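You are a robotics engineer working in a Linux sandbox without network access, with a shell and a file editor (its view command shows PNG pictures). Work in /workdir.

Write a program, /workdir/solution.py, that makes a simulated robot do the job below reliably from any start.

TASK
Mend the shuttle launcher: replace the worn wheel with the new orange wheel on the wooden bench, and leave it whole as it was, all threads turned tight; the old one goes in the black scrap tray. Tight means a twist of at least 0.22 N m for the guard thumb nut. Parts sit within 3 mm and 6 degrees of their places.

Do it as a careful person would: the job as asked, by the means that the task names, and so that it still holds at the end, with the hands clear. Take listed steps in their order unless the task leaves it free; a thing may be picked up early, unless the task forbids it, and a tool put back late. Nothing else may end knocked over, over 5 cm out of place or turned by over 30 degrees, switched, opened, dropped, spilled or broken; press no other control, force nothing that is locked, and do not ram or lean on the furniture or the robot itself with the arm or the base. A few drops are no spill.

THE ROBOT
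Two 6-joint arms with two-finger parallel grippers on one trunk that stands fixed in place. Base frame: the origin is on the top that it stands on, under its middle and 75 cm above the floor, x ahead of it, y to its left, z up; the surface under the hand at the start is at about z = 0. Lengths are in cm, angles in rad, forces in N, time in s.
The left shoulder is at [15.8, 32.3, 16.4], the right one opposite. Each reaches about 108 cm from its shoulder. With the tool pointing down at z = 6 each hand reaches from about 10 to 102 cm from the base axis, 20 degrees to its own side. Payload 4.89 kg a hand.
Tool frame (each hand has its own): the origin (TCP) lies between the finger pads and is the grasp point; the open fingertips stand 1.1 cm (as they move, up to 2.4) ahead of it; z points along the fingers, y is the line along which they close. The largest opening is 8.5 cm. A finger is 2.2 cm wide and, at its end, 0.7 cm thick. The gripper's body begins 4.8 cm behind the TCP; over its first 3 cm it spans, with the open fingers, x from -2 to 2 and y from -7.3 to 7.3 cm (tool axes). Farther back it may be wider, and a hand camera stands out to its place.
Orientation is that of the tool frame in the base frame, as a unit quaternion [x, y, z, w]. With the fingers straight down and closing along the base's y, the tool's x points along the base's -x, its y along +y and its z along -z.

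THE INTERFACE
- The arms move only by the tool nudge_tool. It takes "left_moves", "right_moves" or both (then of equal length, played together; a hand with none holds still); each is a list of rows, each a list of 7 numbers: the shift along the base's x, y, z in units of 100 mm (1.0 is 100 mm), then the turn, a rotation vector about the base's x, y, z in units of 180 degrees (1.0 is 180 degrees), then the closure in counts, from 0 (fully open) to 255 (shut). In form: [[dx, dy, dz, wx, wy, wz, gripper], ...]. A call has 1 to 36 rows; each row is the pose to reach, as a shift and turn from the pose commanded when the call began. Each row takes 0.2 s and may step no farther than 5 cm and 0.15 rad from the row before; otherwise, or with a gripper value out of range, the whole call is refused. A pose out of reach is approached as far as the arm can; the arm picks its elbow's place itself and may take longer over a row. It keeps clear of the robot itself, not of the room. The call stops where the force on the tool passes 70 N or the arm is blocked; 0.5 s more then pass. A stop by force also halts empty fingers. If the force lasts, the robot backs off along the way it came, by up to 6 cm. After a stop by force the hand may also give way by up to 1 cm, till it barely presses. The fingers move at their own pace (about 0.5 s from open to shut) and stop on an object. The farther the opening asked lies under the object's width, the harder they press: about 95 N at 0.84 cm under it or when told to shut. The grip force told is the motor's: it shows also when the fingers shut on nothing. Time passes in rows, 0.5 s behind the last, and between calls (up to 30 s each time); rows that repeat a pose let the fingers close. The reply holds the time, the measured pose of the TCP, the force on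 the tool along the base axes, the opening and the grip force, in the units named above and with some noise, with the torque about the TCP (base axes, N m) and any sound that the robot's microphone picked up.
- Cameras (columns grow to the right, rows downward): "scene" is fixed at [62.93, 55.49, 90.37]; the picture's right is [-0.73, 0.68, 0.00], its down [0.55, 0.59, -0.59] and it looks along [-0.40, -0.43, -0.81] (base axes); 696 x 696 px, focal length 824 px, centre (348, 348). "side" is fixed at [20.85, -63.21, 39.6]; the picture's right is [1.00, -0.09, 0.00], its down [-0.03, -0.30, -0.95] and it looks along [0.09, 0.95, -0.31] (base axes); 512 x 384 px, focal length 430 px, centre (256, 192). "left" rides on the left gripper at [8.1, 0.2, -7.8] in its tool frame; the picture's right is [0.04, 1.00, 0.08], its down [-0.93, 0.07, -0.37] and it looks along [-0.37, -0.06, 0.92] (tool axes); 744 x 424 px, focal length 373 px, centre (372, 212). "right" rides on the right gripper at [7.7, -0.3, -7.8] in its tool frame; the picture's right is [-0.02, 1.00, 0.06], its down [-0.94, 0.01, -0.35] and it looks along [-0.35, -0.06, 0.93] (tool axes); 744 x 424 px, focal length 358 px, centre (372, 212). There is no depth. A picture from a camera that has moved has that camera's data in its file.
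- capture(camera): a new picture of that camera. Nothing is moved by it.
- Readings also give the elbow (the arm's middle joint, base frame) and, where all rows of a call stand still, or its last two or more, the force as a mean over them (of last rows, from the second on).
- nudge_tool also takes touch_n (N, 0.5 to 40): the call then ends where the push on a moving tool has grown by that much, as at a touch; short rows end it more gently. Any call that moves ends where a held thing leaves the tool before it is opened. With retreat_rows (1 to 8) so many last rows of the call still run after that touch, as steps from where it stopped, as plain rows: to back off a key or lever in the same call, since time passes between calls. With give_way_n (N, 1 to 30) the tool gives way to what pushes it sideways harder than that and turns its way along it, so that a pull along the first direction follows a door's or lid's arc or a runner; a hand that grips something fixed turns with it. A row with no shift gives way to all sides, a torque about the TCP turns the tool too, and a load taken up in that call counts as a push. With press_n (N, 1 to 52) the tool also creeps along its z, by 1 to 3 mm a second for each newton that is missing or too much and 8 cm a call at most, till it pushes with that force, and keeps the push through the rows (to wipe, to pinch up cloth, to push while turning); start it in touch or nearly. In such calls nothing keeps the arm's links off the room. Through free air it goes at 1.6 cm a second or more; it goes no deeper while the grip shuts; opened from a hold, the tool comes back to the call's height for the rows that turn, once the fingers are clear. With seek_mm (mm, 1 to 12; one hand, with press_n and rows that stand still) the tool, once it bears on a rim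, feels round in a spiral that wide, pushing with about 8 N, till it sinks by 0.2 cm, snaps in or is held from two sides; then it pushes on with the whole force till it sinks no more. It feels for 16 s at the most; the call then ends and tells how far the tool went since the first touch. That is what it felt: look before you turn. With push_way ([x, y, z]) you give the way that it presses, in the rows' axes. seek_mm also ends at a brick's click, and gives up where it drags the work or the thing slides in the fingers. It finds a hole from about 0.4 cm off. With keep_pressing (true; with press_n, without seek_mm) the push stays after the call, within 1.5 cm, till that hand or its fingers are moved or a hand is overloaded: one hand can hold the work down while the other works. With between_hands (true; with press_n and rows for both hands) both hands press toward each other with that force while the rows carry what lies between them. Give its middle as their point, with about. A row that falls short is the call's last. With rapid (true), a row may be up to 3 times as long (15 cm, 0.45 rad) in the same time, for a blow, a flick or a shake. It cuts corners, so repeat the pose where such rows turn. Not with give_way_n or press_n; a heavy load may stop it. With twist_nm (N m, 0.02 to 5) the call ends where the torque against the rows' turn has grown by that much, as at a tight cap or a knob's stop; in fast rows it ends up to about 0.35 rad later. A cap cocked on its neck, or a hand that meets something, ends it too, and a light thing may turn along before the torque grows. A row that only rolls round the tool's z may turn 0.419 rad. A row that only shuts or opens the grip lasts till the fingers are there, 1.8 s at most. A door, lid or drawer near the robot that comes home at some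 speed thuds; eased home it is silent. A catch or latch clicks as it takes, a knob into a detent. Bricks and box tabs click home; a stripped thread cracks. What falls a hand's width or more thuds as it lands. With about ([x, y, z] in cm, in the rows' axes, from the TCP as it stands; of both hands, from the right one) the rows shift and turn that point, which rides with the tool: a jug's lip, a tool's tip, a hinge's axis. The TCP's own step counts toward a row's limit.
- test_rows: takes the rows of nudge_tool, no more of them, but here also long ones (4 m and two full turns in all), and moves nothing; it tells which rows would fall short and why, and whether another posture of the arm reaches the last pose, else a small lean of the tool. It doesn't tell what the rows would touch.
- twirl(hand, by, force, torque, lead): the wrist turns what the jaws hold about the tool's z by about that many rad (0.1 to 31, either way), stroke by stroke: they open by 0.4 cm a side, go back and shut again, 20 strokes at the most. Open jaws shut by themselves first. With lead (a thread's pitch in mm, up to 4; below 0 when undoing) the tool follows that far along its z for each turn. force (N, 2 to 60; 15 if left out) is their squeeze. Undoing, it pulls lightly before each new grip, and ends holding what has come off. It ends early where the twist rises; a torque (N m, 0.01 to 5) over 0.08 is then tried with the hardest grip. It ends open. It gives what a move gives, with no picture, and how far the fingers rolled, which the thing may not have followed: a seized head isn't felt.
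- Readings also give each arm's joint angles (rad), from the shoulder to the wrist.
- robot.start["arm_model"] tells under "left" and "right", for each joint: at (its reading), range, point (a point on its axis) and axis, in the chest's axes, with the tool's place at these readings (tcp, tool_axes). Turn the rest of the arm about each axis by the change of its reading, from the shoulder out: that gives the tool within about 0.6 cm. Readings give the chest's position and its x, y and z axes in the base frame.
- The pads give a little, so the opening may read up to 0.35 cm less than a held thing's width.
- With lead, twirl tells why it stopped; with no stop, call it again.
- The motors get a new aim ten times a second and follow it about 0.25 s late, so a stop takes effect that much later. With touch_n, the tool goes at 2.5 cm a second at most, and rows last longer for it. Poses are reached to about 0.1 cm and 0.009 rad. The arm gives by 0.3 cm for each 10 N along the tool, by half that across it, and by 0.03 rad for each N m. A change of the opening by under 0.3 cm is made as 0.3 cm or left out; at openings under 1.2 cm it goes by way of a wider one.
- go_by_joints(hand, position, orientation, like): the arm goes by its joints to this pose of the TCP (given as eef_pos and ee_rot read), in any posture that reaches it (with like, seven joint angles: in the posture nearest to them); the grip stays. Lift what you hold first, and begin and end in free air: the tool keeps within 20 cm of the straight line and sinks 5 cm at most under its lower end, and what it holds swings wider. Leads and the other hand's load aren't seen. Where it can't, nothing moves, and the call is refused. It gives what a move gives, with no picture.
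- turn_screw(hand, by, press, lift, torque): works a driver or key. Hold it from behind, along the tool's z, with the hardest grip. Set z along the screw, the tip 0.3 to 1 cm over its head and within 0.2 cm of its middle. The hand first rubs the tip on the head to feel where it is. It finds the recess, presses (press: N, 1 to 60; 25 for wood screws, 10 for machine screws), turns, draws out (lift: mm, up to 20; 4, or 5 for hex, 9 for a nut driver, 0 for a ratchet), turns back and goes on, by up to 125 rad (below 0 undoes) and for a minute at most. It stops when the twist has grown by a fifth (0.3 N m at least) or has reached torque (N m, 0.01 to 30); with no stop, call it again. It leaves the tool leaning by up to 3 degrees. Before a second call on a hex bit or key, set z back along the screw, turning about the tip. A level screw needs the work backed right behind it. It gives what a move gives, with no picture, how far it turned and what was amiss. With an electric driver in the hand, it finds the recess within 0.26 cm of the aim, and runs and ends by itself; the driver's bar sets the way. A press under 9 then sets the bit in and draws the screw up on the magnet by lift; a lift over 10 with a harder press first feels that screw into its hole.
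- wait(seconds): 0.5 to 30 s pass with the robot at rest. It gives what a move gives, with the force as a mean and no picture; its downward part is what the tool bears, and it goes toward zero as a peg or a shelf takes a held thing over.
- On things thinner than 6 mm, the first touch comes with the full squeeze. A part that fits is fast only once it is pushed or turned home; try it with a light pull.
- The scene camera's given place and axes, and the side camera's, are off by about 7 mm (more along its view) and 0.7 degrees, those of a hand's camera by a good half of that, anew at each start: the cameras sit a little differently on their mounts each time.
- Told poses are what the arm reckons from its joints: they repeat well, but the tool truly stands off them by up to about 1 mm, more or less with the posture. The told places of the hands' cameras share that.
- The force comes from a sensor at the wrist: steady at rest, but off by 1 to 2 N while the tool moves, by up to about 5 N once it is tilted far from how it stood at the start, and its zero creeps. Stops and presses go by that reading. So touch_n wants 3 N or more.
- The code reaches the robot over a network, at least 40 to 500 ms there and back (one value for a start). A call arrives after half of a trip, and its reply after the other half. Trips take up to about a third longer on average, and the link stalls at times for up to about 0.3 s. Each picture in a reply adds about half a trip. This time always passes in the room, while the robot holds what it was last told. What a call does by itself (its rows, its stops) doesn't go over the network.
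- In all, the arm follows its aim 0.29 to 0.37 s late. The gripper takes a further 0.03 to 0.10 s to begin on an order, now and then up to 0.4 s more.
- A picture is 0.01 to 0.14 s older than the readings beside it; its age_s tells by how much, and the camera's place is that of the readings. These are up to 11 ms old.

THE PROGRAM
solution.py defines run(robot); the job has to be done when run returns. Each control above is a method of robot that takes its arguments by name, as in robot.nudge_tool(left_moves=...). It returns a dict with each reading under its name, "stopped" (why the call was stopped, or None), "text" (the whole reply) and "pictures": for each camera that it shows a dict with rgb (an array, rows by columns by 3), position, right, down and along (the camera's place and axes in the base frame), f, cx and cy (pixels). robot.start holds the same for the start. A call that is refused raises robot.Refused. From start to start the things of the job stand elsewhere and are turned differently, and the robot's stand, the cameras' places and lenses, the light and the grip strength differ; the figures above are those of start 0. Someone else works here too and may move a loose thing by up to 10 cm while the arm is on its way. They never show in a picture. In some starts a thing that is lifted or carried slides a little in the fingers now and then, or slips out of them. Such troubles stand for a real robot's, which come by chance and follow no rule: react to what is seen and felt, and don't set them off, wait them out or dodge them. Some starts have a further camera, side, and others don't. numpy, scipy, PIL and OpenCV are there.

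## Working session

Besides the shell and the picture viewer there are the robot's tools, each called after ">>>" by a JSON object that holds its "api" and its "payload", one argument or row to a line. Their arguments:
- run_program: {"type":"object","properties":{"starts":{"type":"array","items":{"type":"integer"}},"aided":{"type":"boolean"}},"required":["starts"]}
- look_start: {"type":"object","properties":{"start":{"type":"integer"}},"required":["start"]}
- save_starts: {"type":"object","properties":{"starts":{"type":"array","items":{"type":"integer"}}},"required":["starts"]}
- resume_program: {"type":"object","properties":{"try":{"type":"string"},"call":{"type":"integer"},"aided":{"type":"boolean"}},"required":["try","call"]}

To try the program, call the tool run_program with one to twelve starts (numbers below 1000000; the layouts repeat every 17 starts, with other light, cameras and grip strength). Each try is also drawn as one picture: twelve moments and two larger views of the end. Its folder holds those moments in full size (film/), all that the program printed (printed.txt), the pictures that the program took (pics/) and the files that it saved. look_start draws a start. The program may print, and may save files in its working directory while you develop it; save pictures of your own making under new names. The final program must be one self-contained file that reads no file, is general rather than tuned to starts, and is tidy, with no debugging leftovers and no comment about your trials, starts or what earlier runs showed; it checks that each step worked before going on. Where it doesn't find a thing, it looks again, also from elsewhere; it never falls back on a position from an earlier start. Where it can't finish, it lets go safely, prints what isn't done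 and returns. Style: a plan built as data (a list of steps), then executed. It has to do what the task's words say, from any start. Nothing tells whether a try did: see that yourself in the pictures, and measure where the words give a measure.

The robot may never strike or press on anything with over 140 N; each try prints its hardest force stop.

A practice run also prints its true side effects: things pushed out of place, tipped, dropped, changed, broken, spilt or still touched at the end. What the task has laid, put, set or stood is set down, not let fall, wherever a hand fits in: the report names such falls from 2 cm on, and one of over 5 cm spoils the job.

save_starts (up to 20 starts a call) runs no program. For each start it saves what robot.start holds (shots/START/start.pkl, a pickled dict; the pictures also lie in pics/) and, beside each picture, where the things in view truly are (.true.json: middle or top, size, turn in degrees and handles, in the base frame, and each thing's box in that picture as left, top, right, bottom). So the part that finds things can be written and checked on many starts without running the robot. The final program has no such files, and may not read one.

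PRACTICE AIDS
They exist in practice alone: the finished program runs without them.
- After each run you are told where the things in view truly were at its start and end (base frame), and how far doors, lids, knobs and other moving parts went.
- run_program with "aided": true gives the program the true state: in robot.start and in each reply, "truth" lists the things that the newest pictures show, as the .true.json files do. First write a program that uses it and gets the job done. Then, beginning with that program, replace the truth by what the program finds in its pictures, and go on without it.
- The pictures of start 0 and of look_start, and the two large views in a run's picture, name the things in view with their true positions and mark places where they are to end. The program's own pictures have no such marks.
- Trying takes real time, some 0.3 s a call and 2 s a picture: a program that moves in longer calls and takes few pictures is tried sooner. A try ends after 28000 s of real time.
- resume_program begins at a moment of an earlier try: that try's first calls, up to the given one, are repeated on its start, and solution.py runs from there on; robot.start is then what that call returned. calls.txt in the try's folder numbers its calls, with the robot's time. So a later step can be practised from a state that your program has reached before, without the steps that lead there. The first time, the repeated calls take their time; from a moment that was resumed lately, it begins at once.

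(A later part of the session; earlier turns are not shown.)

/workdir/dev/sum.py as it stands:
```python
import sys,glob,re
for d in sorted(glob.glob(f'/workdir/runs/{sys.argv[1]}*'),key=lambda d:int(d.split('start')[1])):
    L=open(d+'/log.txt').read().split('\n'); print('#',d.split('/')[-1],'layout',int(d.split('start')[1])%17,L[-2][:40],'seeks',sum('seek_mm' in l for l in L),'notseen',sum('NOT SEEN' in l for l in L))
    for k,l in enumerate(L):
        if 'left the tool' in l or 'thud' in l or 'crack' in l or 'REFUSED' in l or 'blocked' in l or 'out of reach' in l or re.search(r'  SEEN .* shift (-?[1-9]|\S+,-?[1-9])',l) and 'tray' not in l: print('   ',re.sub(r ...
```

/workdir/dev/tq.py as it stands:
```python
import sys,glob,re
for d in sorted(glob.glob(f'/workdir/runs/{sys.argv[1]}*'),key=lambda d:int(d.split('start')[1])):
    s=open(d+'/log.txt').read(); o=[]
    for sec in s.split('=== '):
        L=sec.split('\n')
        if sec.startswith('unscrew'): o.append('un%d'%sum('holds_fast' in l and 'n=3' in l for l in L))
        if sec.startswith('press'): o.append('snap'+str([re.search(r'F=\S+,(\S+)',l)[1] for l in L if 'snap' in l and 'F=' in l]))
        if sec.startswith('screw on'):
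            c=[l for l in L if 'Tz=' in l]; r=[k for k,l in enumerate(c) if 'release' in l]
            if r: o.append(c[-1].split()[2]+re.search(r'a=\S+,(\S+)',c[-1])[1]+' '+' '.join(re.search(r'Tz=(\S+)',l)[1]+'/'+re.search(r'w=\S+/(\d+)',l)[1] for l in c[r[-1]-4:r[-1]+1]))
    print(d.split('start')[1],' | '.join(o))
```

>>> {"api": "run_program", "payload": {
  "starts": [205,206,207,208,209,210,213,214,215,216,218,219],
  "aided": true
}}

```text
start 205: the program ran to its end; ended at 1191 s after 399 calls; force stops 0; side effects: none; picture: runs/029_start205/film.png
truly, at the start (base frame, cm): wheel guard middle [25.7, 43.5, 10.6], turned -89.0 degrees; orange wheel middle [20.6, 22.9, 1.2], turned -36.0 degrees; wheel flange middle [25.6, 49.1, 6.5], turned -89.0 degrees; orange wheel middle [25.8, 37.9, 4.3], turned -89.0 degrees; wheel flange middle [25.8, 37.9, 6.5], turned -89.0 degrees; spindle cap middle [25.6, 49.1, 7.8], turned -89.0 degrees; guard thumb nut middle [25.5, 56.9, 10.7], turned -89.0 degrees; spindle cap middle [25.8, 37.9, 7.8], turned -89.0 degrees; guard thumb nut middle [26.0, 30.1, 10.7], turned -89.0 degrees; worn wheel middle [25.6, 49.1, 4.3], turned -89.0 degrees; black scrap tray top [24.2, 70.0, -0.3], turned -90.0 degrees; thread spool middle [28.0, 8.9, 2.2], turned 96.0 degrees; hand wheel middle [42.6, 1.0, 0.8], turned 129.0 degrees; spool cap middle [31.3, -0.9, 0.2], turned 53.0 degrees; scrap tray middle [24.2, 70.0, 0.7], turned -90.0 degrees; bronze ring middle [35.1, -5.7, -0.2], turned 110.0 degrees
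truly, at the end (base frame, cm): wheel guard middle [25.7, 43.5, 10.6], turned -89.0 degrees; orange wheel middle [25.6, 49.1, 4.3], turned -46.0 degrees; wheel flange middle [25.6, 49.1, 6.5], turned -91.0 degrees; orange wheel middle [25.8, 37.9, 4.3], turned -89.0 degrees; wheel flange middle [25.8, 37.9, 6.5], turned -89.0 degrees; spindle cap middle [25.6, 49.1, 7.8], turned -89.0 degrees; guard thumb nut middle [25.5, 56.9, 10.7], turned 178.0 degrees; spindle cap middle [25.8, 37.9, 7.8], turned -89.0 degrees; guard thumb nut middle [26.0, 30.1, 10.7], turned 174.0 degrees; worn wheel middle [24.3, 70.0, 1.5], turned 51.0 degrees; black scrap tray top [24.2, 70.0, -0.3], turned -90.0 degrees; bronze ring middle [35.1, -5.7, -0.2], turned 110.0 degrees; cork chuck middle [45.2, -15.4, 0.8], turned 67.0 degrees; spool seat middle [25.2, -4.8, -0.1], turned 64.0 degrees; spool cap middle [31.3, -0.9, 0.2], turned 53.0 degrees; hand wheel middle [42.6, 1.0, 0.8], turned 129.0 degrees
The launcher is mended.

start 206: the program ran to its end; ended at 1041 s after 454 calls; force stops 0; side effects: none; picture: runs/029_start206/film.png
truly, at the start (base frame, cm): wheel guard middle [25.6, 35.7, 10.6], turned -85.0 degrees; orange wheel middle [25.1, 41.1, 4.6], turned -85.0 degrees; wheel flange middle [25.1, 41.1, 6.7], turned -85.0 degrees; orange wheel middle [23.5, 7.6, 1.6], turned -23.0 degrees; wheel flange middle [26.0, 30.3, 6.7], turned -85.0 degrees; spindle cap middle [25.1, 41.1, 8.0], turned -85.0 degrees; guard thumb nut middle [24.5, 48.5, 10.8], turned -85.0 degrees; spindle cap middle [26.0, 30.3, 8.0], turned -85.0 degrees; guard thumb nut middle [26.6, 22.8, 10.8], turned -85.0 degrees; worn wheel middle [26.0, 30.3, 4.6],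 turned -85.0 degrees; thread spool middle [28.8, -0.5, 2.6], turned 131.0 degrees; spool cap middle [39.4, -4.6, 0.6], turned 129.0 degrees; hand wheel middle [44.8, -10.3, 1.3], turned 80.0 degrees; scrap tray middle [21.0, 62.0, 1.3], turned -98.0 degrees; bronze ring middle [36.0, -14.6, 0.2], turned 129.0 degrees; leaflet middle [60.6, 26.0, 12.2], turned -96.0 degrees
truly, at the end (base frame, cm): wheel guard middle [25.5, 35.7, 10.6], turned -85.0 degrees; orange wheel middle [25.1, 41.1, 4.6], turned -85.0 degrees; wheel flange middle [25.1, 41.1, 6.7], turned -85.0 degrees; orange wheel middle [26.0, 30.3, 4.6], turned -7.0 degrees; wheel flange middle [26.0, 30.3, 6.7], turned -85.0 degrees; spindle cap middle [25.1, 41.1, 8.0], turned -85.0 degrees; guard thumb nut middle [24.5, 48.5, 10.8], turned -59.0 degrees; spindle cap middle [26.0, 30.3, 8.0], turned -85.0 degrees; guard thumb nut middle [26.6, 22.8, 10.8], turned -104.0 degrees; worn wheel middle [20.8, 62.0, 2.0], turned -105.0 degrees; black scrap tray top [21.0, 62.0, 0.3], turned -98.0 degrees; bronze ring middle [36.0, -14.6, 0.2], turned 129.0 degrees; thread spool middle [28.8, -0.5, 2.6], turned 131.0 degrees; spool seat middle [26.4, -14.3, 0.3], turned 86.0 degrees; spool cap middle [39.4, -4.6, 0.6], turned 129.0 degrees; cork chuck middle [43.1, -20.7, 1.2], turned 130.0 degrees
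unscrew right nut: the right nut slipped out of the fingers
fit new wheel: the new wheel slipped out of the fingers
The launcher is mended.

start 207: the program ran to its end; ended at 942 s after 351 calls; force stops 0; side effects: none; picture: runs/029_start207/film.png
truly, at the start (base frame, cm): wheel guard middle [27.3, 39.9, 11.1], turned -90.0 degrees; orange wheel middle [39.8, 6.5, 1.7], turned -17.0 degrees; wheel flange middle [27.3, 45.5, 7.1], turned -90.0 degrees; orange wheel middle [27.2, 34.3, 4.9], turned -90.0 degrees; wheel flange middle [27.2, 34.3, 7.1], turned -90.0 degrees; spindle cap middle [27.3, 45.5, 8.3], turned -90.0 degrees; guard thumb nut middle [27.4, 53.2, 11.3], turned -90.0 degrees; spindle cap middle [27.2, 34.3, 8.3], turned -90.0 degrees; guard thumb nut middle [27.2, 26.5, 11.3], turned -90.0 degrees; worn wheel middle [27.3, 45.5, 4.9], turned -90.0 degrees; black scrap tray top [25.2, 67.2, 0.3], turned -75.0 degrees; thread spool middle [27.8, 0.9, 2.5], turned 113.0 degrees; spool cap middle [34.4, 0.3, 0.7], turned 90.0 degrees; hand wheel middle [44.8, -5.0, 1.5], turned 76.0 degrees; bronze ring middle [32.6, -7.5, 0.4], turned 97.0 degrees; cork chuck middle [41.9, -12.5, 1.3], turned 85.0 degrees
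truly, at the end (base frame, cm): wheel guard middle [27.3, 39.8, 11.1], turned -91.0 degrees; orange wheel middle [27.3, 45.5, 4.9], turned -27.0 degrees; wheel flange middle [27.3, 45.5, 7.1], turned 22.0 degrees; orange wheel middle [27.2, 34.3, 4.9], turned -90.0 degrees; wheel flange middle [27.2, 34.3, 7.1], turned -90.0 degrees; spindle cap middle [27.3, 45.5, 8.3], turned 123.0 degrees; guard thumb nut middle [27.4, 53.2, 11.3], turned 26.0 degrees; spindle cap middle [27.2, 34.3, 8.3], turned -90.0 degrees; guard thumb nut middle [27.2, 26.5, 11.3], turned 139.0 degrees; worn wheel middle [25.1, 67.2, 2.1], turned -71.0 degrees; black scrap tray top [25.2, 67.2, 0.3], turned -75.0 degrees; bronze ring middle [32.6, -7.5, 0.4], turned 97.0 degrees; cork chuck middle [41.9, -12.5, 1.3], turned 85.0 degrees; thread spool middle [27.8, 0.9, 2.5], turned 113.0 degrees; spool seat middle [21.0, -11.9, 0.5], turned 91.0 degrees; spool cap middle [34.4, 0.3, 0.7], turned 90.0 degrees
take off guard: the guard slipped out of the fingers
The launcher is mended.

start 208: the program ran to its end; ended at 925 s after 374 calls; force stops 0; side effects: none; picture: runs/029_start208/film.png
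truly, at the start (base frame, cm): wheel guard middle [29.7, 46.0, 12.0], turned -93.0 degrees; orange wheel middle [30.0, 19.8, 1.8], turned 123.0 degrees; wheel flange middle [29.9, 52.1, 7.6], turned -93.0 degrees; orange wheel middle [29.4, 40.0, 5.3], turned -93.0 degrees; wheel flange middle [29.4, 40.0, 7.6], turned -93.0 degrees; guard thumb nut middle [30.3, 60.5, 12.2], turned -93.0 degrees; guard thumb nut middle [29.0, 31.6, 12.2], turned -93.0 degrees; worn wheel middle [29.9, 52.1, 5.3], turned -93.0 degrees; black scrap tray top [31.4, 71.7, 0.3], turned -84.0 degrees; scrap tray middle [31.4, 71.7, 1.3], turned -84.0 degrees; thread spool middle [29.1, 5.2, 2.7], turned 98.0 degrees; hand wheel middle [42.9, 4.0, 1.5], turned 122.0 degrees; spool cap middle [34.2, 7.8, 0.6], turned 98.0 degrees; bronze ring middle [34.3, -3.2, 0.3], turned 105.0 degrees; cork chuck middle [43.5, -8.5, 1.2], turned 144.0 degrees; spool seat middle [24.0, -2.9, 0.4], turned 78.0 degrees
truly, at the end (base frame, cm): wheel guard middle [29.6, 45.9, 12.0], turned -92.0 degrees; orange wheel middle [29.9, 52.1, 5.3], turned 83.0 degrees; wheel flange middle [29.9, 52.1, 7.6], turned -114.0 degrees; orange wheel middle [29.4, 40.0, 5.3], turned -93.0 degrees; wheel flange middle [29.4, 40.0, 7.6], turned -93.0 degrees; guard thumb nut middle [30.3, 60.5, 12.2], turned -164.0 degrees; guard thumb nut middle [29.0, 31.6, 12.2], turned -170.0 degrees; worn wheel middle [31.4, 71.7, 2.2], turned -143.0 degrees; black scrap tray top [31.4, 71.7, 0.3], turned -84.0 degrees; bronze ring middle [34.3, -3.2, 0.3], turned 105.0 degrees; cork chuck middle [43.5, -8.5, 1.2], turned 144.0 degrees; spool seat middle [24.0, -2.9, 0.4], turned 78.0 degrees; thread spool middle [29.1,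 5.2, 2.7], turned 98.0 degrees; hand wheel middle [42.9, 4.0, 1.5], turned 122.0 degrees; spool cap middle [34.2, 7.8, 0.6], turned 98.0 degrees; leaflet middle [62.1, -25.7, 13.1], turned -96.0 degrees
fit flange: the fingers did not close on the flange
The launcher is mended.

start 209: the program ran to its end; ended at 1115 s after 469 calls; force stops 0; side effects: none; picture: runs/029_start209/film.png
truly, at the start (base frame, cm): wheel guard middle [23.8, 38.2, 10.8], turned -93.0 degrees; orange wheel middle [9.2, 17.2, 1.6], turned 147.0 degrees; wheel flange middle [24.1, 43.7, 6.8], turned -93.0 degrees; orange wheel middle [23.5, 32.7, 4.7], turned -93.0 degrees; wheel flange middle [23.5, 32.7, 6.8], turned -93.0 degrees; spindle cap middle [24.1, 43.7, 8.1], turned -93.0 degrees; guard thumb nut middle [24.5, 51.3, 11.0], turned -93.0 degrees; spindle cap middle [23.5, 32.7, 8.1], turned -93.0 degrees; guard thumb nut middle [23.1, 25.1, 11.0], turned -93.0 degrees; worn wheel middle [24.1, 43.7, 4.7], turned -93.0 degrees; black scrap tray top [23.5, 65.1, 0.2], turned -75.0 degrees; leaflet middle [49.4, 32.6, 12.2], turned -82.0 degrees; hand wheel middle [37.5, -2.0, 1.4], turned 65.0 degrees; spool cap middle [29.6, 0.8, 0.6], turned 110.0 degrees; thread spool middle [24.1, 5.3, 2.4], turned 32.0 degrees; bronze ring middle [27.3, -12.7, 0.2], turned 126.0 degrees
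truly, at the end (base frame, cm): wheel guard middle [23.8, 38.2, 10.8], turned -93.0 degrees; orange wheel middle [24.1, 43.7, 4.7], turned 127.0 degrees; wheel flange middle [24.1, 43.7, 6.8], turned -93.0 degrees; orange wheel middle [23.5, 32.7, 4.7], turned -93.0 degrees; wheel flange middle [23.5, 32.7, 6.8], turned -93.0 degrees; spindle cap middle [24.1, 43.7, 8.1], turned -86.0 degrees; guard thumb nut middle [24.5, 51.3, 11.0], turned -85.0 degrees; spindle cap middle [23.5, 32.7, 8.1], turned -93.0 degrees; guard thumb nut middle [23.1, 25.1, 11.0], turned 71.0 degrees; worn wheel middle [23.4, 65.2, 2.0], turned -113.0 degrees; black scrap tray top [23.5, 65.1, 0.2], turned -75.0 degrees; bronze ring middle [27.3, -12.7, 0.2], turned 126.0 degrees; cork chuck middle [40.1, -20.4, 1.2], turned 39.0 degrees; leaflet middle [53.5, -26.9, 12.2], turned -109.0 degrees; spool seat middle [20.5, -11.5, 0.4], turned 68.0 degrees; hand wheel middle [37.5, -2.0, 1.4], turned 65.0 degrees
fit cap: the fingers did not close on the cap
The launcher is mended.

start 210: the program ran to its end; ended at 788 s after 344 calls; force stops 0; side effects: none; picture: runs/029_start210/film.png
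truly, at the start (base frame, cm): wheel guard middle [23.3, 9.1, 11.4], turned -92.0 degrees; orange wheel middle [23.5, 15.0, 4.8], turned -92.0 degrees; wheel flange middle [23.5, 15.0, 7.1], turned -92.0 degrees; orange wheel middle [22.9, -15.1, 1.5], turned -48.0 degrees; wheel flange middle [23.1, 3.2, 7.1], turned -92.0 degrees; guard thumb nut middle [23.8, 23.1, 11.5], turned -92.0 degrees; guard thumb nut middle [22.8, -4.9, 11.5], turned -92.0 degrees; worn wheel middle [23.1, 3.2, 4.8], turned -92.0 degrees; leaflet middle [51.7, 10.8, 13.8], turned -85.0 degrees; light switch rocker middle [74.0, 57.4, 43.9], turned to 7.0 degrees (shut -7.0, open 7.0); scrap tray middle [26.0, 35.6, 1.0], turned -79.0 degrees
truly, at the end (base frame, cm): wheel guard middle [23.4, 9.1, 11.4], turned -92.0 degrees; orange wheel middle [23.5, 15.0, 4.8], turned -92.0 degrees; wheel flange middle [23.5, 15.0, 7.1], turned -92.0 degrees; orange wheel middle [23.1, 3.3, 4.8], turned -74.0 degrees; wheel flange middle [23.2, 3.3, 7.1], turned -5.0 degrees; guard thumb nut middle [23.8, 23.1, 11.5], turned -63.0 degrees; guard thumb nut middle [22.8, -4.9, 11.5], turned -60.0 degrees; worn wheel middle [26.1, 35.7, 1.9], turned -91.0 degrees; black scrap tray top [26.0, 35.6, 0.0], turned -79.0 degrees; thread spool middle [24.0, -27.4, 2.3], turned 64.0 degrees; spool cap middle [31.8, -29.0, 0.4], turned 61.0 degrees; leaflet middle [51.7, 10.8, 13.8], turned -85.0 degrees
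truly, parts that move: light switch rocker turns from -7 (shut) to 7 (open) degrees: 7 at the start, 7 to 7 on the way, 7 at the end
The launcher is mended.

start 213: the program ran to its end; ended at 1196 s after 447 calls; force stops 0; side effects: none; picture: runs/029_start213/film.png
truly, at the start (base frame, cm): wheel guard middle [23.4, 40.4, 10.9], turned -85.0 degrees; orange wheel middle [22.9, 46.1, 4.5], turned -85.0 degrees; wheel flange middle [22.9, 46.1, 6.8], turned -85.0 degrees; orange wheel middle [3.3, 19.2, 1.3], turned -11.0 degrees; wheel flange middle [23.9, 34.7, 6.8], turned -85.0 degrees; guard thumb nut middle [22.2, 54.0, 11.1], turned -85.0 degrees; guard thumb nut middle [24.6, 26.8, 11.1], turned -85.0 degrees; worn wheel middle [23.9, 34.7, 4.5], turned -85.0 degrees; black scrap tray top [22.5, 67.6, -0.2], turned -73.0 degrees; thread spool middle [27.8, 6.7, 2.4], turned 137.0 degrees; hand wheel middle [43.3, 1.9, 1.0], turned 144.0 degrees; spool cap middle [33.2, 8.5, 0.2], turned 103.0 degrees; bronze ring middle [32.1, -3.2, -0.2], turned 137.0 degrees; spool seat middle [26.4, -5.3, -0.1], turned 71.0 degrees; leaflet middle [54.5, 39.5, 12.9], turned -98.0 degrees; cork chuck middle [40.8, -17.3, 0.8], turned 71.0 degrees
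truly, at the end (base frame, cm): wheel guard middle [23.4, 40.5, 10.9], turned -85.0 degrees; orange wheel middle [22.9, 46.1, 4.5], turned -85.0 degrees; wheel flange middle [22.9, 46.1, 6.8], turned -85.0 degrees; orange wheel middle [23.9, 34.7, 4.5], turned -62.0 degrees; wheel flange middle [23.9, 34.7, 6.8], turned -115.0 degrees; guard thumb nut middle [22.2, 54.0, 11.1], turned -82.0 degrees; guard thumb nut middle [24.6, 26.8, 11.1], turned -17.0 degrees; worn wheel middle [22.4, 67.6, 1.7], turned -135.0 degrees; black scrap tray top [22.5, 67.6, -0.2], turned -73.0 degrees; cork chuck middle [40.8, -17.3, 0.8], turned 71.0 degrees; spool seat middle [26.4, -5.3, -0.1], turned 71.0 degrees; bronze ring middle [32.1, -3.2, -0.2], turned 137.0 degrees; thread spool middle [27.8, 6.7, 2.4], turned 137.0 degrees; hand wheel middle [43.3, 1.9, 1.0], turned 144.0 degrees; spool cap middle [33.2, 8.5, 0.2], turned 103.0 degrees; leaflet middle [62.3, -26.2, 12.9], turned -79.0 degrees
The launcher is mended.

start 214: the program ran to its end; ended at 1127 s after 384 calls; force stops 0; side effects: none; picture: runs/029_start214/film.png
truly, at the start (base frame, cm): wheel guard middle [26.3, 31.1, 10.1], turned -89.0 degrees; orange wheel middle [33.7, 6.8, 0.9], turned -44.0 degrees; wheel flange middle [26.1, 36.6, 6.1], turned -89.0 degrees; orange wheel middle [26.4, 25.6, 4.0], turned -89.0 degrees; wheel flange middle [26.4, 25.6, 6.1], turned -89.0 degrees; guard thumb nut middle [26.0, 44.2, 10.2], turned -89.0 degrees; guard thumb nut middle [26.5, 18.0, 10.2], turned -89.0 degrees; worn wheel middle [26.1, 36.6, 4.0], turned -89.0 degrees; black scrap tray top [26.6, 58.3, -0.5], turned -79.0 degrees; leaflet middle [54.5, 27.8, 12.0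], turned -90.0 degrees; thread spool middle [28.9, -3.6, 1.8], turned 33.0 degrees; spool cap middle [36.9, -3.0, -0.1], turned 90.0 degrees; hand wheel middle [42.3, -9.2, 0.6], turned 83.0 degrees; scrap tray middle [26.6, 58.3, 0.5], turned -79.0 degrees; bronze ring middle [34.1, -14.3, -0.4], turned 88.0 degrees; cork chuck middle [42.5, -22.0, 0.4], turned 96.0 degrees
truly, at the end (base frame, cm): wheel guard middle [26.3, 31.1, 10.1], turned -89.0 degrees; orange wheel middle [26.2, 36.6, 4.0], turned -55.0 degrees; wheel flange middle [26.1, 36.6, 6.1], turned -110.0 degrees; orange wheel middle [26.4, 25.6, 4.0], turned -89.0 degrees; wheel flange middle [26.4, 25.6, 6.1], turned -89.0 degrees; spindle cap middle [26.1, 36.6, 7.4], turned 109.0 degrees; guard thumb nut middle [26.0, 44.2, 10.2], turned -16.0 degrees; guard thumb nut middle [26.5, 18.0, 10.2], turned -45.0 degrees; worn wheel middle [26.6, 58.3, 1.3], turned -29.0 degrees; black scrap tray top [26.6, 58.3, -0.5], turned -79.0 degrees; thread spool middle [28.9, -3.6, 1.8], turned 33.0 degrees; bronze ring middle [34.1, -14.3, -0.4], turned 88.0 degrees; spool seat middle [25.5, -18.3, -0.3], turned 50.0 degrees; hand wheel middle [42.3, -9.2, 0.6], turned 83.0 degrees; spool cap middle [36.9, -3.0, -0.1], turned 90.0 degrees; cork chuck middle [42.5, -22.0, 0.4], turned 96.0 degrees
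The launcher is mended.

start 215: the program ran to its end; ended at 1228 s after 514 calls; force stops 0; side effects: none; picture: runs/029_start215/film.png
truly, at the start (base frame, cm): wheel guard middle [23.3, 38.8, 10.8], turned -92.0 degrees; orange wheel middle [23.6, 44.6, 4.3], turned -92.0 degrees; wheel flange middle [23.6, 44.6, 6.5], turned -92.0 degrees; orange wheel middle [21.5, 11.6, 0.9], turned -68.0 degrees; wheel flange middle [23.1, 32.9, 6.5], turned -92.0 degrees; guard thumb nut middle [23.9, 52.8, 11.0], turned -92.0 degrees; guard thumb nut middle [22.7, 24.8, 11.0], turned -92.0 degrees; worn wheel middle [23.1, 32.9, 4.3], turned -92.0 degrees; black scrap tray top [22.8, 64.9, -0.6], turned -89.0 degrees; leaflet middle [47.9, 34.3, 11.6], turned -110.0 degrees; hand wheel middle [38.5, -8.1, 0.6], turned 126.0 degrees; spool cap middle [30.7, 0.8, -0.2], turned 63.0 degrees; bronze ring middle [27.1, -7.4, -0.5], turned 91.0 degrees; leaflet middle [51.8, -32.4, 11.6], turned -97.0 degrees
truly, at the end (base frame, cm): wheel guard middle [23.3, 38.7, 10.8], turned -93.0 degrees; orange wheel middle [23.6, 44.6, 4.3], turned -92.0 degrees; wheel flange middle [23.6, 44.6, 6.5], turned -92.0 degrees; orange wheel middle [23.0, 32.9, 4.3], turned -98.0 degrees; wheel flange middle [23.1, 32.9, 6.5], turned 138.0 degrees; spindle cap middle [23.6, 44.6, 7.9], turned -92.0 degrees; guard thumb nut middle [23.9, 52.8, 11.0], turned -69.0 degrees; guard thumb nut middle [22.7, 24.8, 11.0], turned 165.0 degrees; worn wheel middle [22.9, 64.8, 1.3], turned -22.0 degrees; black scrap tray top [22.8, 64.9, -0.6], turned -89.0 degrees; hand wheel middle [38.5, -8.1, 0.6], turned 126.0 degrees; bronze ring middle [27.1, -7.4, -0.5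], turned 91.0 degrees; cork chuck middle [38.0, -23.9, 0.5], turned 136.0 degrees; spool seat middle [19.7, -9.7, -0.4], turned 83.0 degrees; leaflet middle [51.8, -32.4, 11.6], turned -97.0 degrees; thread spool middle [21.0, 1.8, 1.9], turned 87.0 degrees
The launcher is mended.

start 216: the program ran to its end; ended at 708 s after 294 calls; force stops 0; side effects: none; picture: runs/029_start216/film.png
truly, at the start (base frame, cm): wheel guard middle [23.4, 12.4, 11.4], turned -86.0 degrees; orange wheel middle [24.8, -12.3, 1.6], turned -133.0 degrees; wheel flange middle [23.0, 18.2, 7.2], turned -86.0 degrees; orange wheel middle [23.8, 6.6, 4.9], turned -86.0 degrees; wheel flange middle [23.8, 6.6, 7.2], turned -86.0 degrees; spindle cap middle [23.0, 18.2, 8.5], turned -86.0 degrees; guard thumb nut middle [22.4, 26.2, 11.5], turned -86.0 degrees; spindle cap middle [23.8, 6.6, 8.5], turned -86.0 degrees; guard thumb nut middle [24.4, -1.4, 11.5], turned -86.0 degrees; worn wheel middle [23.0, 18.2, 4.9], turned -86.0 degrees; black scrap tray top [23.6, 39.3, 0.2], turned -95.0 degrees; leaflet middle [46.0, 16.0, 12.3], turned -96.0 degrees; scrap tray middle [23.6, 39.3, 1.2], turned -95.0 degrees; light switch rocker middle [68.6, 65.8, 44.0], turned to 7.0 degrees (shut -7.0, open 7.0); spool cap middle [33.9, -20.8, 0.5], turned 145.0 degrees
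truly, at the end (base frame, cm): wheel guard middle [23.5, 12.4, 11.4], turned -86.0 degrees; orange wheel middle [23.0, 18.2, 4.9], turned -133.0 degrees; wheel flange middle [23.0, 18.2, 7.2], turned -86.0 degrees; orange wheel middle [23.8, 6.6, 4.9], turned -86.0 degrees; wheel flange middle [23.8, 6.6, 7.2], turned -86.0 degrees; spindle cap middle [23.0, 18.2, 8.6], turned -146.0 degrees; guard thumb nut middle [22.4, 26.2, 11.5], turned -51.0 degrees; spindle cap middle [23.8, 6.6, 8.5], turned -86.0 degrees; guard thumb nut middle [24.4, -1.4, 11.5], turned -93.0 degrees; worn wheel middle [23.7, 39.4, 2.0], turned -86.0 degrees; black scrap tray top [23.6, 39.3, 0.2], turned -95.0 degrees; thread spool middle [26.8, -23.2, 2.5], turned 54.0 degrees; spool cap middle [33.9, -20.8, 0.5], turned 145.0 degrees; bronze ring middle [32.6, -30.1, 0.1], turned 121.0 degrees; hand wheel middle [46.0, -31.2, 1.3], turned 49.0 degrees; spool seat middle [27.2, -37.5, 0.3], turned 113.0 degrees
truly, parts that move: light switch rocker turns from -7 (shut) to 7 (open) degrees: 7 at the start, 7 to 7 on the way, 7 at the end
The launcher is mended.

start 218: the program ran to its end; ended at 1169 s after 502 calls; force stops 0; side effects: none; picture: runs/029_start218/film.png
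truly, at the start (base frame, cm): wheel guard middle [22.3, 41.2, 10.0], turned -84.0 degrees; orange wheel middle [21.8, 46.4, 4.1], turned -84.0 degrees; wheel flange middle [21.8, 46.4, 6.2], turned -84.0 degrees; orange wheel middle [14.7, 15.0, 1.2], turned -13.0 degrees; wheel flange middle [22.8, 36.0, 6.2], turned -84.0 degrees; spindle cap middle [21.8, 46.4, 7.4], turned -84.0 degrees; guard thumb nut middle [21.0, 53.6, 10.1], turned -84.0 degrees; spindle cap middle [22.8, 36.0, 7.4], turned -84.0 degrees; guard thumb nut middle [23.5, 28.7, 10.1], turned -84.0 degrees; worn wheel middle [22.8, 36.0, 4.1], turned -84.0 degrees; black scrap tray top [17.8, 68.4, -0.1], turned -89.0 degrees; leaflet middle [47.1, 34.7, 13.0], turned -72.0 degrees; thread spool middle [27.4, 0.9, 2.1], turned 81.0 degrees; spool cap middle [34.4, 5.1, 0.2], turned 72.0 degrees; hand wheel middle [44.6, -2.1, 1.1], turned 55.0 degrees; bronze ring middle [32.4, -6.6, -0.1], turned 99.0 degrees
truly, at the end (base frame, cm): wheel guard middle [22.3, 41.2, 10.0], turned -84.0 degrees; orange wheel middle [21.8, 46.4, 4.1], turned -84.0 degrees; wheel flange middle [21.8, 46.4, 6.2], turned -84.0 degrees; orange wheel middle [22.8, 36.0, 4.1], turned -53.0 degrees; wheel flange middle [22.8, 35.9, 6.2], turned -84.0 degrees; spindle cap middle [21.8, 46.4, 7.4], turned -84.0 degrees; guard thumb nut middle [21.0, 53.6, 10.1], turned -116.0 degrees; spindle cap middle [22.8, 36.0, 7.4], turned 176.0 degrees; guard thumb nut middle [23.5, 28.7, 10.1], turned 54.0 degrees; worn wheel middle [17.9, 68.5, 1.6], turned 22.0 degrees; black scrap tray top [17.8, 68.4, -0.1], turned -89.0 degrees; bronze ring middle [32.4, -6.6, -0.1], turned 99.0 degrees; thread spool middle [27.4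, 0.9, 2.1], turned 81.0 degrees; spool seat middle [23.9, -8.6, 0.0], turned 77.0 degrees; cork chuck middle [41.9, -19.9, 0.8], turned 141.0 degrees; hand wheel middle [44.6, -2.1, 1.1], turned 55.0 degrees
The launcher is mended.

start 219: the program ran to its end; ended at 860 s after 356 calls; force stops 0; side effects: none; picture: runs/029_start219/film.png
truly, at the start (base frame, cm): wheel guard middle [29.8, 32.0, 11.1], turned -94.0 degrees; orange wheel middle [30.2, 37.8, 4.6], turned -94.0 degrees; wheel flange middle [30.2, 37.8, 6.9], turned -94.0 degrees; orange wheel middle [22.8, 8.1, 1.3], turned -152.0 degrees; wheel flange middle [29.4, 26.2, 6.9], turned -94.0 degrees; spindle cap middle [30.2, 37.8, 8.2], turned -94.0 degrees; guard thumb nut middle [30.7, 45.9, 11.3], turned -94.0 degrees; spindle cap middle [29.4, 26.2, 8.2], turned -94.0 degrees; guard thumb nut middle [28.9, 18.1, 11.3], turned -94.0 degrees; worn wheel middle [29.4, 26.2, 4.6], turned -94.0 degrees; black scrap tray top [28.8, 58.5, -0.1], turned -110.0 degrees; leaflet middle [52.1, 24.7, 12.5], turned -107.0 degrees; spool cap middle [38.3, -4.6, 0.3], turned 135.0 degrees; thread spool middle [28.2, -4.5, 2.3], turned 97.0 degrees; bronze ring middle [31.7, -11.0, -0.1], turned 115.0 degrees; hand wheel middle [38.7, -17.4, 1.0], turned 94.0 degrees
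truly, at the end (base frame, cm): wheel guard middle [29.8, 32.0, 11.1], turned -94.0 degrees; orange wheel middle [30.2, 37.8, 4.6], turned -94.0 degrees; wheel flange middle [30.2, 37.8, 6.9], turned -94.0 degrees; orange wheel middle [29.4, 26.2, 4.6], turned -152.0 degrees; wheel flange middle [29.4, 26.2, 6.9], turned -94.0 degrees; spindle cap middle [30.2, 37.8, 8.2], turned -94.0 degrees; guard thumb nut middle [30.7, 45.9, 11.3], turned 19.0 degrees; spindle cap middle [29.4, 26.2, 8.2], turned 126.0 degrees; guard thumb nut middle [28.9, 18.1, 11.3], turned -157.0 degrees; worn wheel middle [28.7, 58.5, 1.7], turned -114.0 degrees; black scrap tray top [28.8, 58.5, -0.1], turned -110.0 degrees; thread spool middle [28.2, -4.5, 2.3], turned 97.0 degrees; bronze ring middle [31.7, -11.0, -0.1], turned 115.0 degrees; hand wheel middle [38.7, -17.4, 1.0], turned 94.0 degrees; spool seat middle [23.0, -18.3, 0.0], turned 74.0 degrees; spool cap middle [38.3, -4.6, 0.3], turned 135.0 degrees
fit new wheel: the fingers did not close on the new wheel
The launcher is mended.
```

```bash
cd /workdir; python3 dev/sum.py 029; python3 dev/tq.py 029; grep -h -c "leant" runs/029_*/log.txt | tr '\n' ' '; grep -h -o "hardest[^|]*" runs/029_*/log.txt | sort | uniq -c
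```

```text
# 029_start205 layout 1 === end real 1018 cpu 21 seeks 0 notseen 0
# 029_start206 layout 2 === end real 918 cpu 34 seeks 0 notseen 0
    58 t=124 R _nu2<set_down<unscrew n=9 touch_n=6 p=33.49,13.46,1.76 a=80.0,0.1 w=0.0/30  stopped in row 9: the held thing left the tool
    279 t=604 R _nu2<travel<slip_over_pin n=11  p=24.90,20.56,15.83 a=-35.9,0.0 w=0.0/31 [new wheel off -0.10,-4.76,-13.85 yaw -18.0 tilt 0] heard: thud | stopped in row 6: the held thing left the tool
# 029_start207 layout 3 === end real 831 cpu 39 seeks 0 notseen 0
    141 t=370 R _nu2<travel<set_down n=7  p=40.97,34.48,16.50 a=89.6,-0.2 w=0.0/42 [guard off 0.03,-0.18,-15.54 yaw -90.0 tilt 0] heard: thud | stopped in row 7: the held thing left the tool
# 029_start208 layout 4 === end real 806 cpu 24 seeks 1 notseen 1
# 029_start209 layout 5 === end real 1021 cpu 23 seeks 0 notseen 1
# 029_start210 layout 6 === end real 727 cpu 18 seeks 0 notseen 0
# 029_start213 layout 9 === end real 1054 cpu 22 seeks 0 notseen 0
# 029_start214 layout 10 === end real 999 cpu 20 seeks 0 notseen 0
# 029_start215 layout 11 === end real 1096 cpu 23 seeks 1 notseen 0
# 029_start216 layout 12 === end real 641 cpu 19 seeks 0 notseen 0
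# 029_start218 layout 14 === end real 1070 cpu 23 seeks 1 notseen 2
# 029_start219 layout 15 === end real 749 cpu 23 seeks 0 notseen 1
205 un7 | un20 | snap['26.8'] | R-0.1 0.32/38 0.57/69 0.37/67 0.53/65 0.02/0 | L30.0 0.38/70 0.01/0 -0.31/68 0.55/69 0.04/0
206 un6 | un19 | snap['14.5'] | R-0.0 0.22/37 0.38/36 0.32/37 0.58/38 0.01/0 | R-29.8 -0.06/0 0.02/17 0.39/29 0.4/29 -0.05/0
207 un6 | un11 | snap['26.9'] | R-0.0 -0.03/0 0.16/30 0.37/53 0.51/53 -0.02/0 | L10.3 0.18/30 0.37/54 0.67/54 0.51/54 0.02/0
208 un8 | un8 | snap['51.4'] | R0.1 -0.02/0 0.02/31 0.61/33 0.48/35 0.01/0 | L-0.0 0.02/33 0.41/33 0.38/31 0.49/83 0.02/0
209 un7 | un28 | snap['26.9'] | R-0.0 0.02/0 0.32/29 0.44/30 0.41/64 0.01/0 | R-35.4 0.29/31 0.23/29 0.7/64 0.77/64 -0.02/0
210 un8 | un8 | snap['27.6'] | R0.3 0.22/31 0.14/30 0.4/61 0.57/61 0.02/0 | R0.1 0.25/28 0.25/61 0.54/60 0.63/60 0.01/0
213 un6 | un28 | snap['13.9'] | R-0.1 0.18/39 0.18/38 0.46/39 0.47/40 -0.01/0 | L45.0 0.51/42 0.48/40 0.73/40 0.89/40 0.33/0
214 un7 | un16 | snap['50.6'] | R0.1 0.14/57 0.34/55 0.39/76 0.42/76 0.0/0 | R-10.3 0.01/0 0.36/59 0.48/58 0.51/76 0.03/0
215 un8 | un38 | snap['14.4'] | R0.0 0.32/24 0.25/30 0.42/64 0.72/64 -0.01/0 | R-34.9 -0.02/25 0.12/0 0.44/32 0.53/32 0.0/0
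216 un6 | un6 | snap[] | R-0.1 0.28/24 0.18/28 0.43/55 0.56/56 0.0/0 | R-0.1 0.35/90 0.19/86 0.49/86 0.53/85 -0.02/0
218 un7 | un35 | snap['51.1'] | R-0.1 0.12/24 0.38/46 0.33/44 0.57/78 -0.02/0 | L44.9 0.25/54 0.03/0 0.57/72 0.54/71 0.02/0
219 un8 | un8 | snap['27.3'] | R-0.1 0.02/31 0.54/29 0.34/32 0.54/60 -0.02/0 | L0.1 0.04/30 0.35/26 0.54/26 0.4/60 0.01/0
0 0 0 0 0 0 0 0 0 0 0 0 
```

```bash
cd /workdir; for s in 216; do awk '/=== fit cap/,/=== fit guard/' runs/029_start$s/log.txt | cut -c1-230; done; for s in 214 208; do awk '/=== press home/,/=== fit guard/' runs/029_start$s/log.txt | cut -c1-170; done
```

```text
=== fit cap after call 184 real 393 cpu 15
185 t=432 R _nu2<travel<look_at n=12  p=38.32,-19.40,16.88 a=119.9,15.0 F=-0.8,0.8,-0.3 Tz=-0.03 w=8.52/0  
186 capture right capture<look_at<check_place<find
   fit red 40.98,-23.99,-0.26 yaw 0.00 share 0.97 over 0.00
   SEEN cap 40.98,-23.99,-0.26 shift -0.02,0.01 [cap off 0.02,-0.01,-0.02 yaw -146.0 tilt 0]
187 t=434 R _nu2<travel<reach_round n=3  p=40.99,-23.94,16.84 a=119.9,-0.2 F=-1.0,0.5,0.1 Tz=0.02 w=4.12/0  
188 t=437 R _nu2<go_straight<reach_round n=7  p=40.96,-24.01,1.96 a=119.9,-0.2 F=-0.3,0.4,0.6 Tz=0.0 w=4.12/0  
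189 t=439 R _nu2<feel_down<reach_round n=10 touch_n=4 p=41.01,-24.00,0.07 a=119.9,-0.2 F=-0.3,0.6,0.9 Tz=0.03 w=4.12/0  
190 t=440 R _nu2<grip<pick_up n=1  p=41.01,-24.00,0.07 a=119.9,-0.2 F=-0.3,0.8,1.0 Tz=0.0 w=2.44/94  
191 t=443 R _nu2<rise<pick_up n=9  p=40.96,-23.98,16.91 a=119.9,-0.2 F=-0.2,-0.2,-0.4 Tz=-0.02 w=2.44/94 [cap off -0.06,-0.02,-0.07 yaw -146.0 tilt 0] 
192 t=448 R _nu2<travel<slip_over_pin n=20  p=23.01,18.22,16.77 a=119.9,0.2 F=-0.1,-0.5,0.5 Tz=0.0 w=2.44/94 [cap off -0.01,-0.02,-0.03 yaw -146.0 tilt 0] 
193 t=449 R _nu2<go_straight<slip_over_pin n=4  p=22.96,18.17,10.11 a=119.9,0.2 F=0.1,0.1,0.7 Tz=0.0 w=2.44/94 [cap off 0.04,0.03,-0.07 yaw -146.0 tilt 0] 
194 t=453 R _nu2<feel_down<slip_over_pin n=14 touch_n=4 p=22.99,18.20,8.04 a=119.9,0.2 F=-0.1,-0.2,1.6 Tz=0.01 w=2.44/94 [cap off 0.01,0.00,-0.00 yaw -146.0 tilt 0] stopped in row 13: TOUCH
195 t=454 R _nu2<release<fit n=1  p=22.99,18.20,8.03 a=119.9,0.2 F=-0.4,-0.4,0.7 Tz=0.02 w=3.8/0  heard: snap
196 t=456 R _nu2<rise<fit n=5  p=22.97,18.18,16.84 a=119.9,0.1 F=-0.2,-0.2,0.2 Tz=-0.01 w=3.8/0  
=== press home cap after call 196 real 415 cpu 16
197 t=457 R _nu2<travel<press_home n=2  p=22.97,18.18,16.83 a=119.9,0.2 F=-0.1,0.0,0.1 Tz=-0.01 w=0.0/72  
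198 t=459 R _nu2<go_straight<press_home n=4  p=23.01,18.21,10.12 a=119.9,0.2 F=0.0,0.3,0.7 Tz=0.01 w=0.0/72  
199 t=460 R _nu2<feel_down<press_home n=7 touch_n=4 p=23.00,18.23,9.52 a=119.9,0.1 F=-0.1,-0.6,1.4 Tz=0.01 w=0.0/83  stopped in row 5: TOUCH
200 t=463 R _nu2<press_home n=10 press_n=2 p=23.00,18.23,9.52 a=119.9,0.2 F=-0.2,-0.8,2.0 Tz=0.01 w=0.0/71  
201 t=465 R _nu2<rise<press_home n=4  p=22.99,18.23,16.82 a=119.9,0.1 F=0.1,-0.2,0.0 Tz=0.0 w=0.0/71  
=== fit guard after call 201 real 422 cpu 16
=== press home cap after call 251 real 611 cpu 17
252 t=695 R _nu2<travel<press_home n=2  p=26.23,36.60,15.25 a=-60.2,-0.1 F=-0.3,-0.3,0.2 Tz=-0.02 w=0.0/62  
253 t=697 R _nu2<go_straight<press_home n=4  p=26.25,36.56,8.93 a=-60.2,-0.1 F=-0.8,-0.2,0.4 Tz=0.0 w=0.0/61  
254 t=699 R _nu2<feel_down<press_home n=7 touch_n=4 p=26.26,36.54,8.40 a=-60.2,0.1 F=0.8,-0.2,0.4 Tz=-0.01 w=0.0/67  stopped in row 6: TOUCH
255 t=702 R _nu2<press_home n=10 press_n=15 p=26.26,36.59,8.38 a=-60.3,0.1 F=-1.5,-3.8,15.1 Tz=0.0 w=0.0/66  
256 t=705 R _nu2<press_home n=10 press_n=15 p=26.24,36.57,8.37 a=-60.3,0.4 F=0.2,-0.1,14.9 Tz=0.0 w=0.0/67  
257 t=708 R _nu2<press_home n=10 press_n=28 p=26.25,36.58,8.35 a=-60.3,0.3 F=-2.4,-6.7,27.6 Tz=0.0 w=0.0/66  
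258 t=712 R _nu2<press_home n=10 press_n=28 p=26.25,36.55,8.35 a=-60.2,0.5 F=-1.3,-0.8,27.4 Tz=0.0 w=0.0/67  
259 t=714 R _nu2<press_home n=10 press_n=40 p=26.26,36.57,8.33 a=-60.2,0.9 F=-2.9,-7.2,39.6 Tz=0.0 w=0.0/67  
260 t=718 R _nu2<press_home n=10 press_n=40 p=26.28,36.55,8.33 a=-60.2,1.2 F=-1.4,-2.7,39.9 Tz=0.0 w=0.0/67  
261 t=721 R _nu2<press_home n=10 press_n=52 p=26.27,36.51,8.21 a=-60.2,1.5 F=-3.2,-3.0,50.6 Tz=-0.01 w=0.0/66  heard: snap
262 t=724 R _nu2<press_home n=10 press_n=2 p=26.20,36.24,8.27 a=-60.1,1.0 F=0.6,2.4,8.0 Tz=0.01 w=0.0/61  
263 t=726 R _nu2<rise<press_home n=4  p=26.16,36.22,15.25 a=-60.1,1.1 F=0.0,0.2,0.3 Tz=-0.01 w=0.0/62  
=== fit guard after call 263 real 640 cpu 17
=== press home cap after call 249 real 507 cpu 20
250 t=588 R _nu2<travel<press_home n=2  p=29.95,52.21,17.77 a=-70.3,40.0 F=-0.3,-1.4,-1.1 Tz=-0.1 w=0.0/70  
251 t=590 R _nu2<go_straight<press_home n=4  p=29.99,52.20,10.79 a=-69.8,40.0 F=-0.3,-1.5,0.3 Tz=-0.08 w=0.0/70  
252 t=592 R _nu2<feel_down<press_home n=7 touch_n=4 p=29.97,52.15,10.19 a=-69.8,40.0 F=0.7,-1.5,1.1 Tz=0.0 w=0.0/78  stopped in row 7: TOUCH
253 t=595 R _nu2<press_home n=10 press_n=15 p=29.97,52.16,10.16 a=-69.7,40.7 F=-2.4,-2.1,14.3 Tz=-0.03 w=0.0/78  
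254 t=598 R _nu2<press_home n=10 press_n=15 p=29.96,52.12,10.17 a=-69.6,41.1 F=0.1,-0.9,14.9 Tz=-0.08 w=0.0/78  
255 t=600 R _nu2<press_home n=10 press_n=28 p=29.95,52.16,10.15 a=-69.5,42.1 F=-1.1,-3.0,27.1 Tz=-0.1 w=0.0/78  
256 t=603 R _nu2<press_home n=10 press_n=28 p=29.95,52.17,10.15 a=-69.2,42.2 F=-0.4,-2.1,28.0 Tz=-0.08 w=0.0/78  
257 t=606 R _nu2<press_home n=10 press_n=40 p=29.92,52.19,10.05 a=-69.1,42.8 F=-2.9,-1.3,38.6 Tz=-0.09 w=0.0/78  
258 t=609 R _nu2<press_home n=10 press_n=40 p=29.89,52.18,10.05 a=-69.2,43.1 F=-0.6,-0.5,40.1 Tz=-0.09 w=0.0/77  
259 t=611 R _nu2<press_home n=10 press_n=52 p=29.90,52.11,9.99 a=-69.2,43.7 F=-2.2,-4.9,51.4 Tz=-0.01 w=0.0/77  heard: snap
260 t=614 R _nu2<press_home n=10 press_n=2 p=29.89,52.03,10.07 a=-69.4,42.1 F=0.7,0.2,8.9 Tz=-0.14 w=0.0/69  
261 t=616 R _nu2<rise<press_home n=4  p=29.80,51.98,17.71 a=-69.3,41.8 F=-0.4,-1.2,-0.8 Tz=-0.1 w=0.0/69  
=== fit guard after call 261 real 538 cpu 21
```

```bash
cd /workdir; for s in 216 214; do awk '/=== take off cap/,/=== take off flange/' runs/029_start$s/log.txt | cut -c1-200 | sed -n 3,12p; done; grep -h -o "heard: [^|]*" runs/02[5-9]_*/log.txt | sort | uniq -c
```

```text
116 capture right capture<look_at<check_place<find
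   fit red 22.99,18.20,7.55 yaw 0.00 share 1.00 over -0.02
   SEEN cap 22.99,18.20,7.55 shift 0.02,-0.00 [cap off 0.01,0.00,0.07 yaw -86.0 tilt 0]
117 t=279 R _nu2<travel<reach_round n=4  p=23.02,18.19,16.85 a=209.9,0.0 F=-0.5,0.0,-0.1 Tz=0.0 w=4.04/0  
118 t=281 R _nu2<go_straight<reach_round n=4  p=22.97,18.14,9.81 a=209.9,0.1 F=-0.2,0.3,0.3 Tz=0.01 w=4.04/0  
119 t=283 R _nu2<feel_down<reach_round n=10 touch_n=4 p=23.02,18.21,7.87 a=209.9,0.1 F=0.0,0.4,0.1 Tz=0.01 w=4.04/0  
120 t=284 R _nu2<grip<pick_up n=1  p=23.00,18.23,7.89 a=210.1,0.1 F=-0.6,1.1,0.7 Tz=0.02 w=2.44/94  
121 t=287 R _nu2<pick_up<take_off n=9  p=23.02,18.20,10.28 a=210.1,0.1 F=-0.1,0.1,-0.6 Tz=-0.01 w=2.44/94 [cap off -0.02,-0.00,0.06 yaw -86.0 tilt 0] heard: pop
122 t=288 R _nu2<rise<pick_up n=4  p=23.00,18.20,16.87 a=210.1,0.1 F=-0.5,0.4,-0.5 Tz=-0.01 w=2.44/93 [cap off -0.00,-0.00,-0.03 yaw -86.0 tilt 0] 
123 t=293 R _nu2<travel<set_down n=20  p=41.00,-23.98,16.86 a=150.2,0.2 F=-0.3,0.2,-0.1 Tz=0.0 w=2.44/93 [cap off -0.10,-0.02,-0.02 yaw -146.0 tilt 0] 
160 capture right capture<look_at<check_place<find
   fit red 26.23,36.58,6.52 yaw -0.00 share 1.00 over -0.01
   SEEN cap 26.23,36.58,6.52 shift 0.00,0.00 [cap off -0.13,0.02,0.06 yaw -89.0 tilt 0]
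161 t=474 R _nu2<travel<reach_round n=3  p=26.29,36.60,15.32 a=160.0,0.3 F=0.1,0.5,0.0 Tz=-0.01 w=3.92/0  
162 t=476 R _nu2<go_straight<reach_round n=4  p=26.24,36.61,8.63 a=160.0,-0.0 F=0.0,-0.2,0.1 Tz=0.0 w=3.92/0  
163 t=479 R _nu2<feel_down<reach_round n=10 touch_n=4 p=26.26,36.62,6.82 a=160.0,-0.0 F=0.6,-0.2,-0.1 Tz=0.0 w=3.92/0  
164 t=480 R _nu2<grip<pick_up n=1  p=26.24,36.57,6.85 a=160.1,0.0 F=-1.0,-3.3,1.0 Tz=0.04 w=2.27/77  
165 t=483 R _nu2<pick_up<take_off n=8  p=26.25,36.57,6.87 a=160.0,0.1 F=4.6,12.3,-45.2 Tz=0.02 w=2.27/77 [cap off -0.15,0.03,-0.00 yaw -91.0 tilt 0] 
166 t=485 R _nu2<rise<pick_up n=5  p=26.27,36.57,17.58 a=160.0,-0.0 F=0.5,0.7,0.1 Tz=-0.01 w=2.27/76 [cap off -0.07,0.03,-0.01 yaw -91.0 tilt 1] heard: pop
167 t=490 R _nu2<travel<set_down n=18  p=39.46,35.99,15.23 a=30.3,0.3 F=0.0,0.6,-0.5 Tz=0.01 w=2.27/77 [cap off -0.06,0.01,0.03 yaw 139.0 tilt 1] 
     39 heard: pop
      1 heard: pop 
     28 heard: snap
      4 heard: snap 
     18 heard: thud
      7 heard: thud 
      2 heard: thud, thud
```

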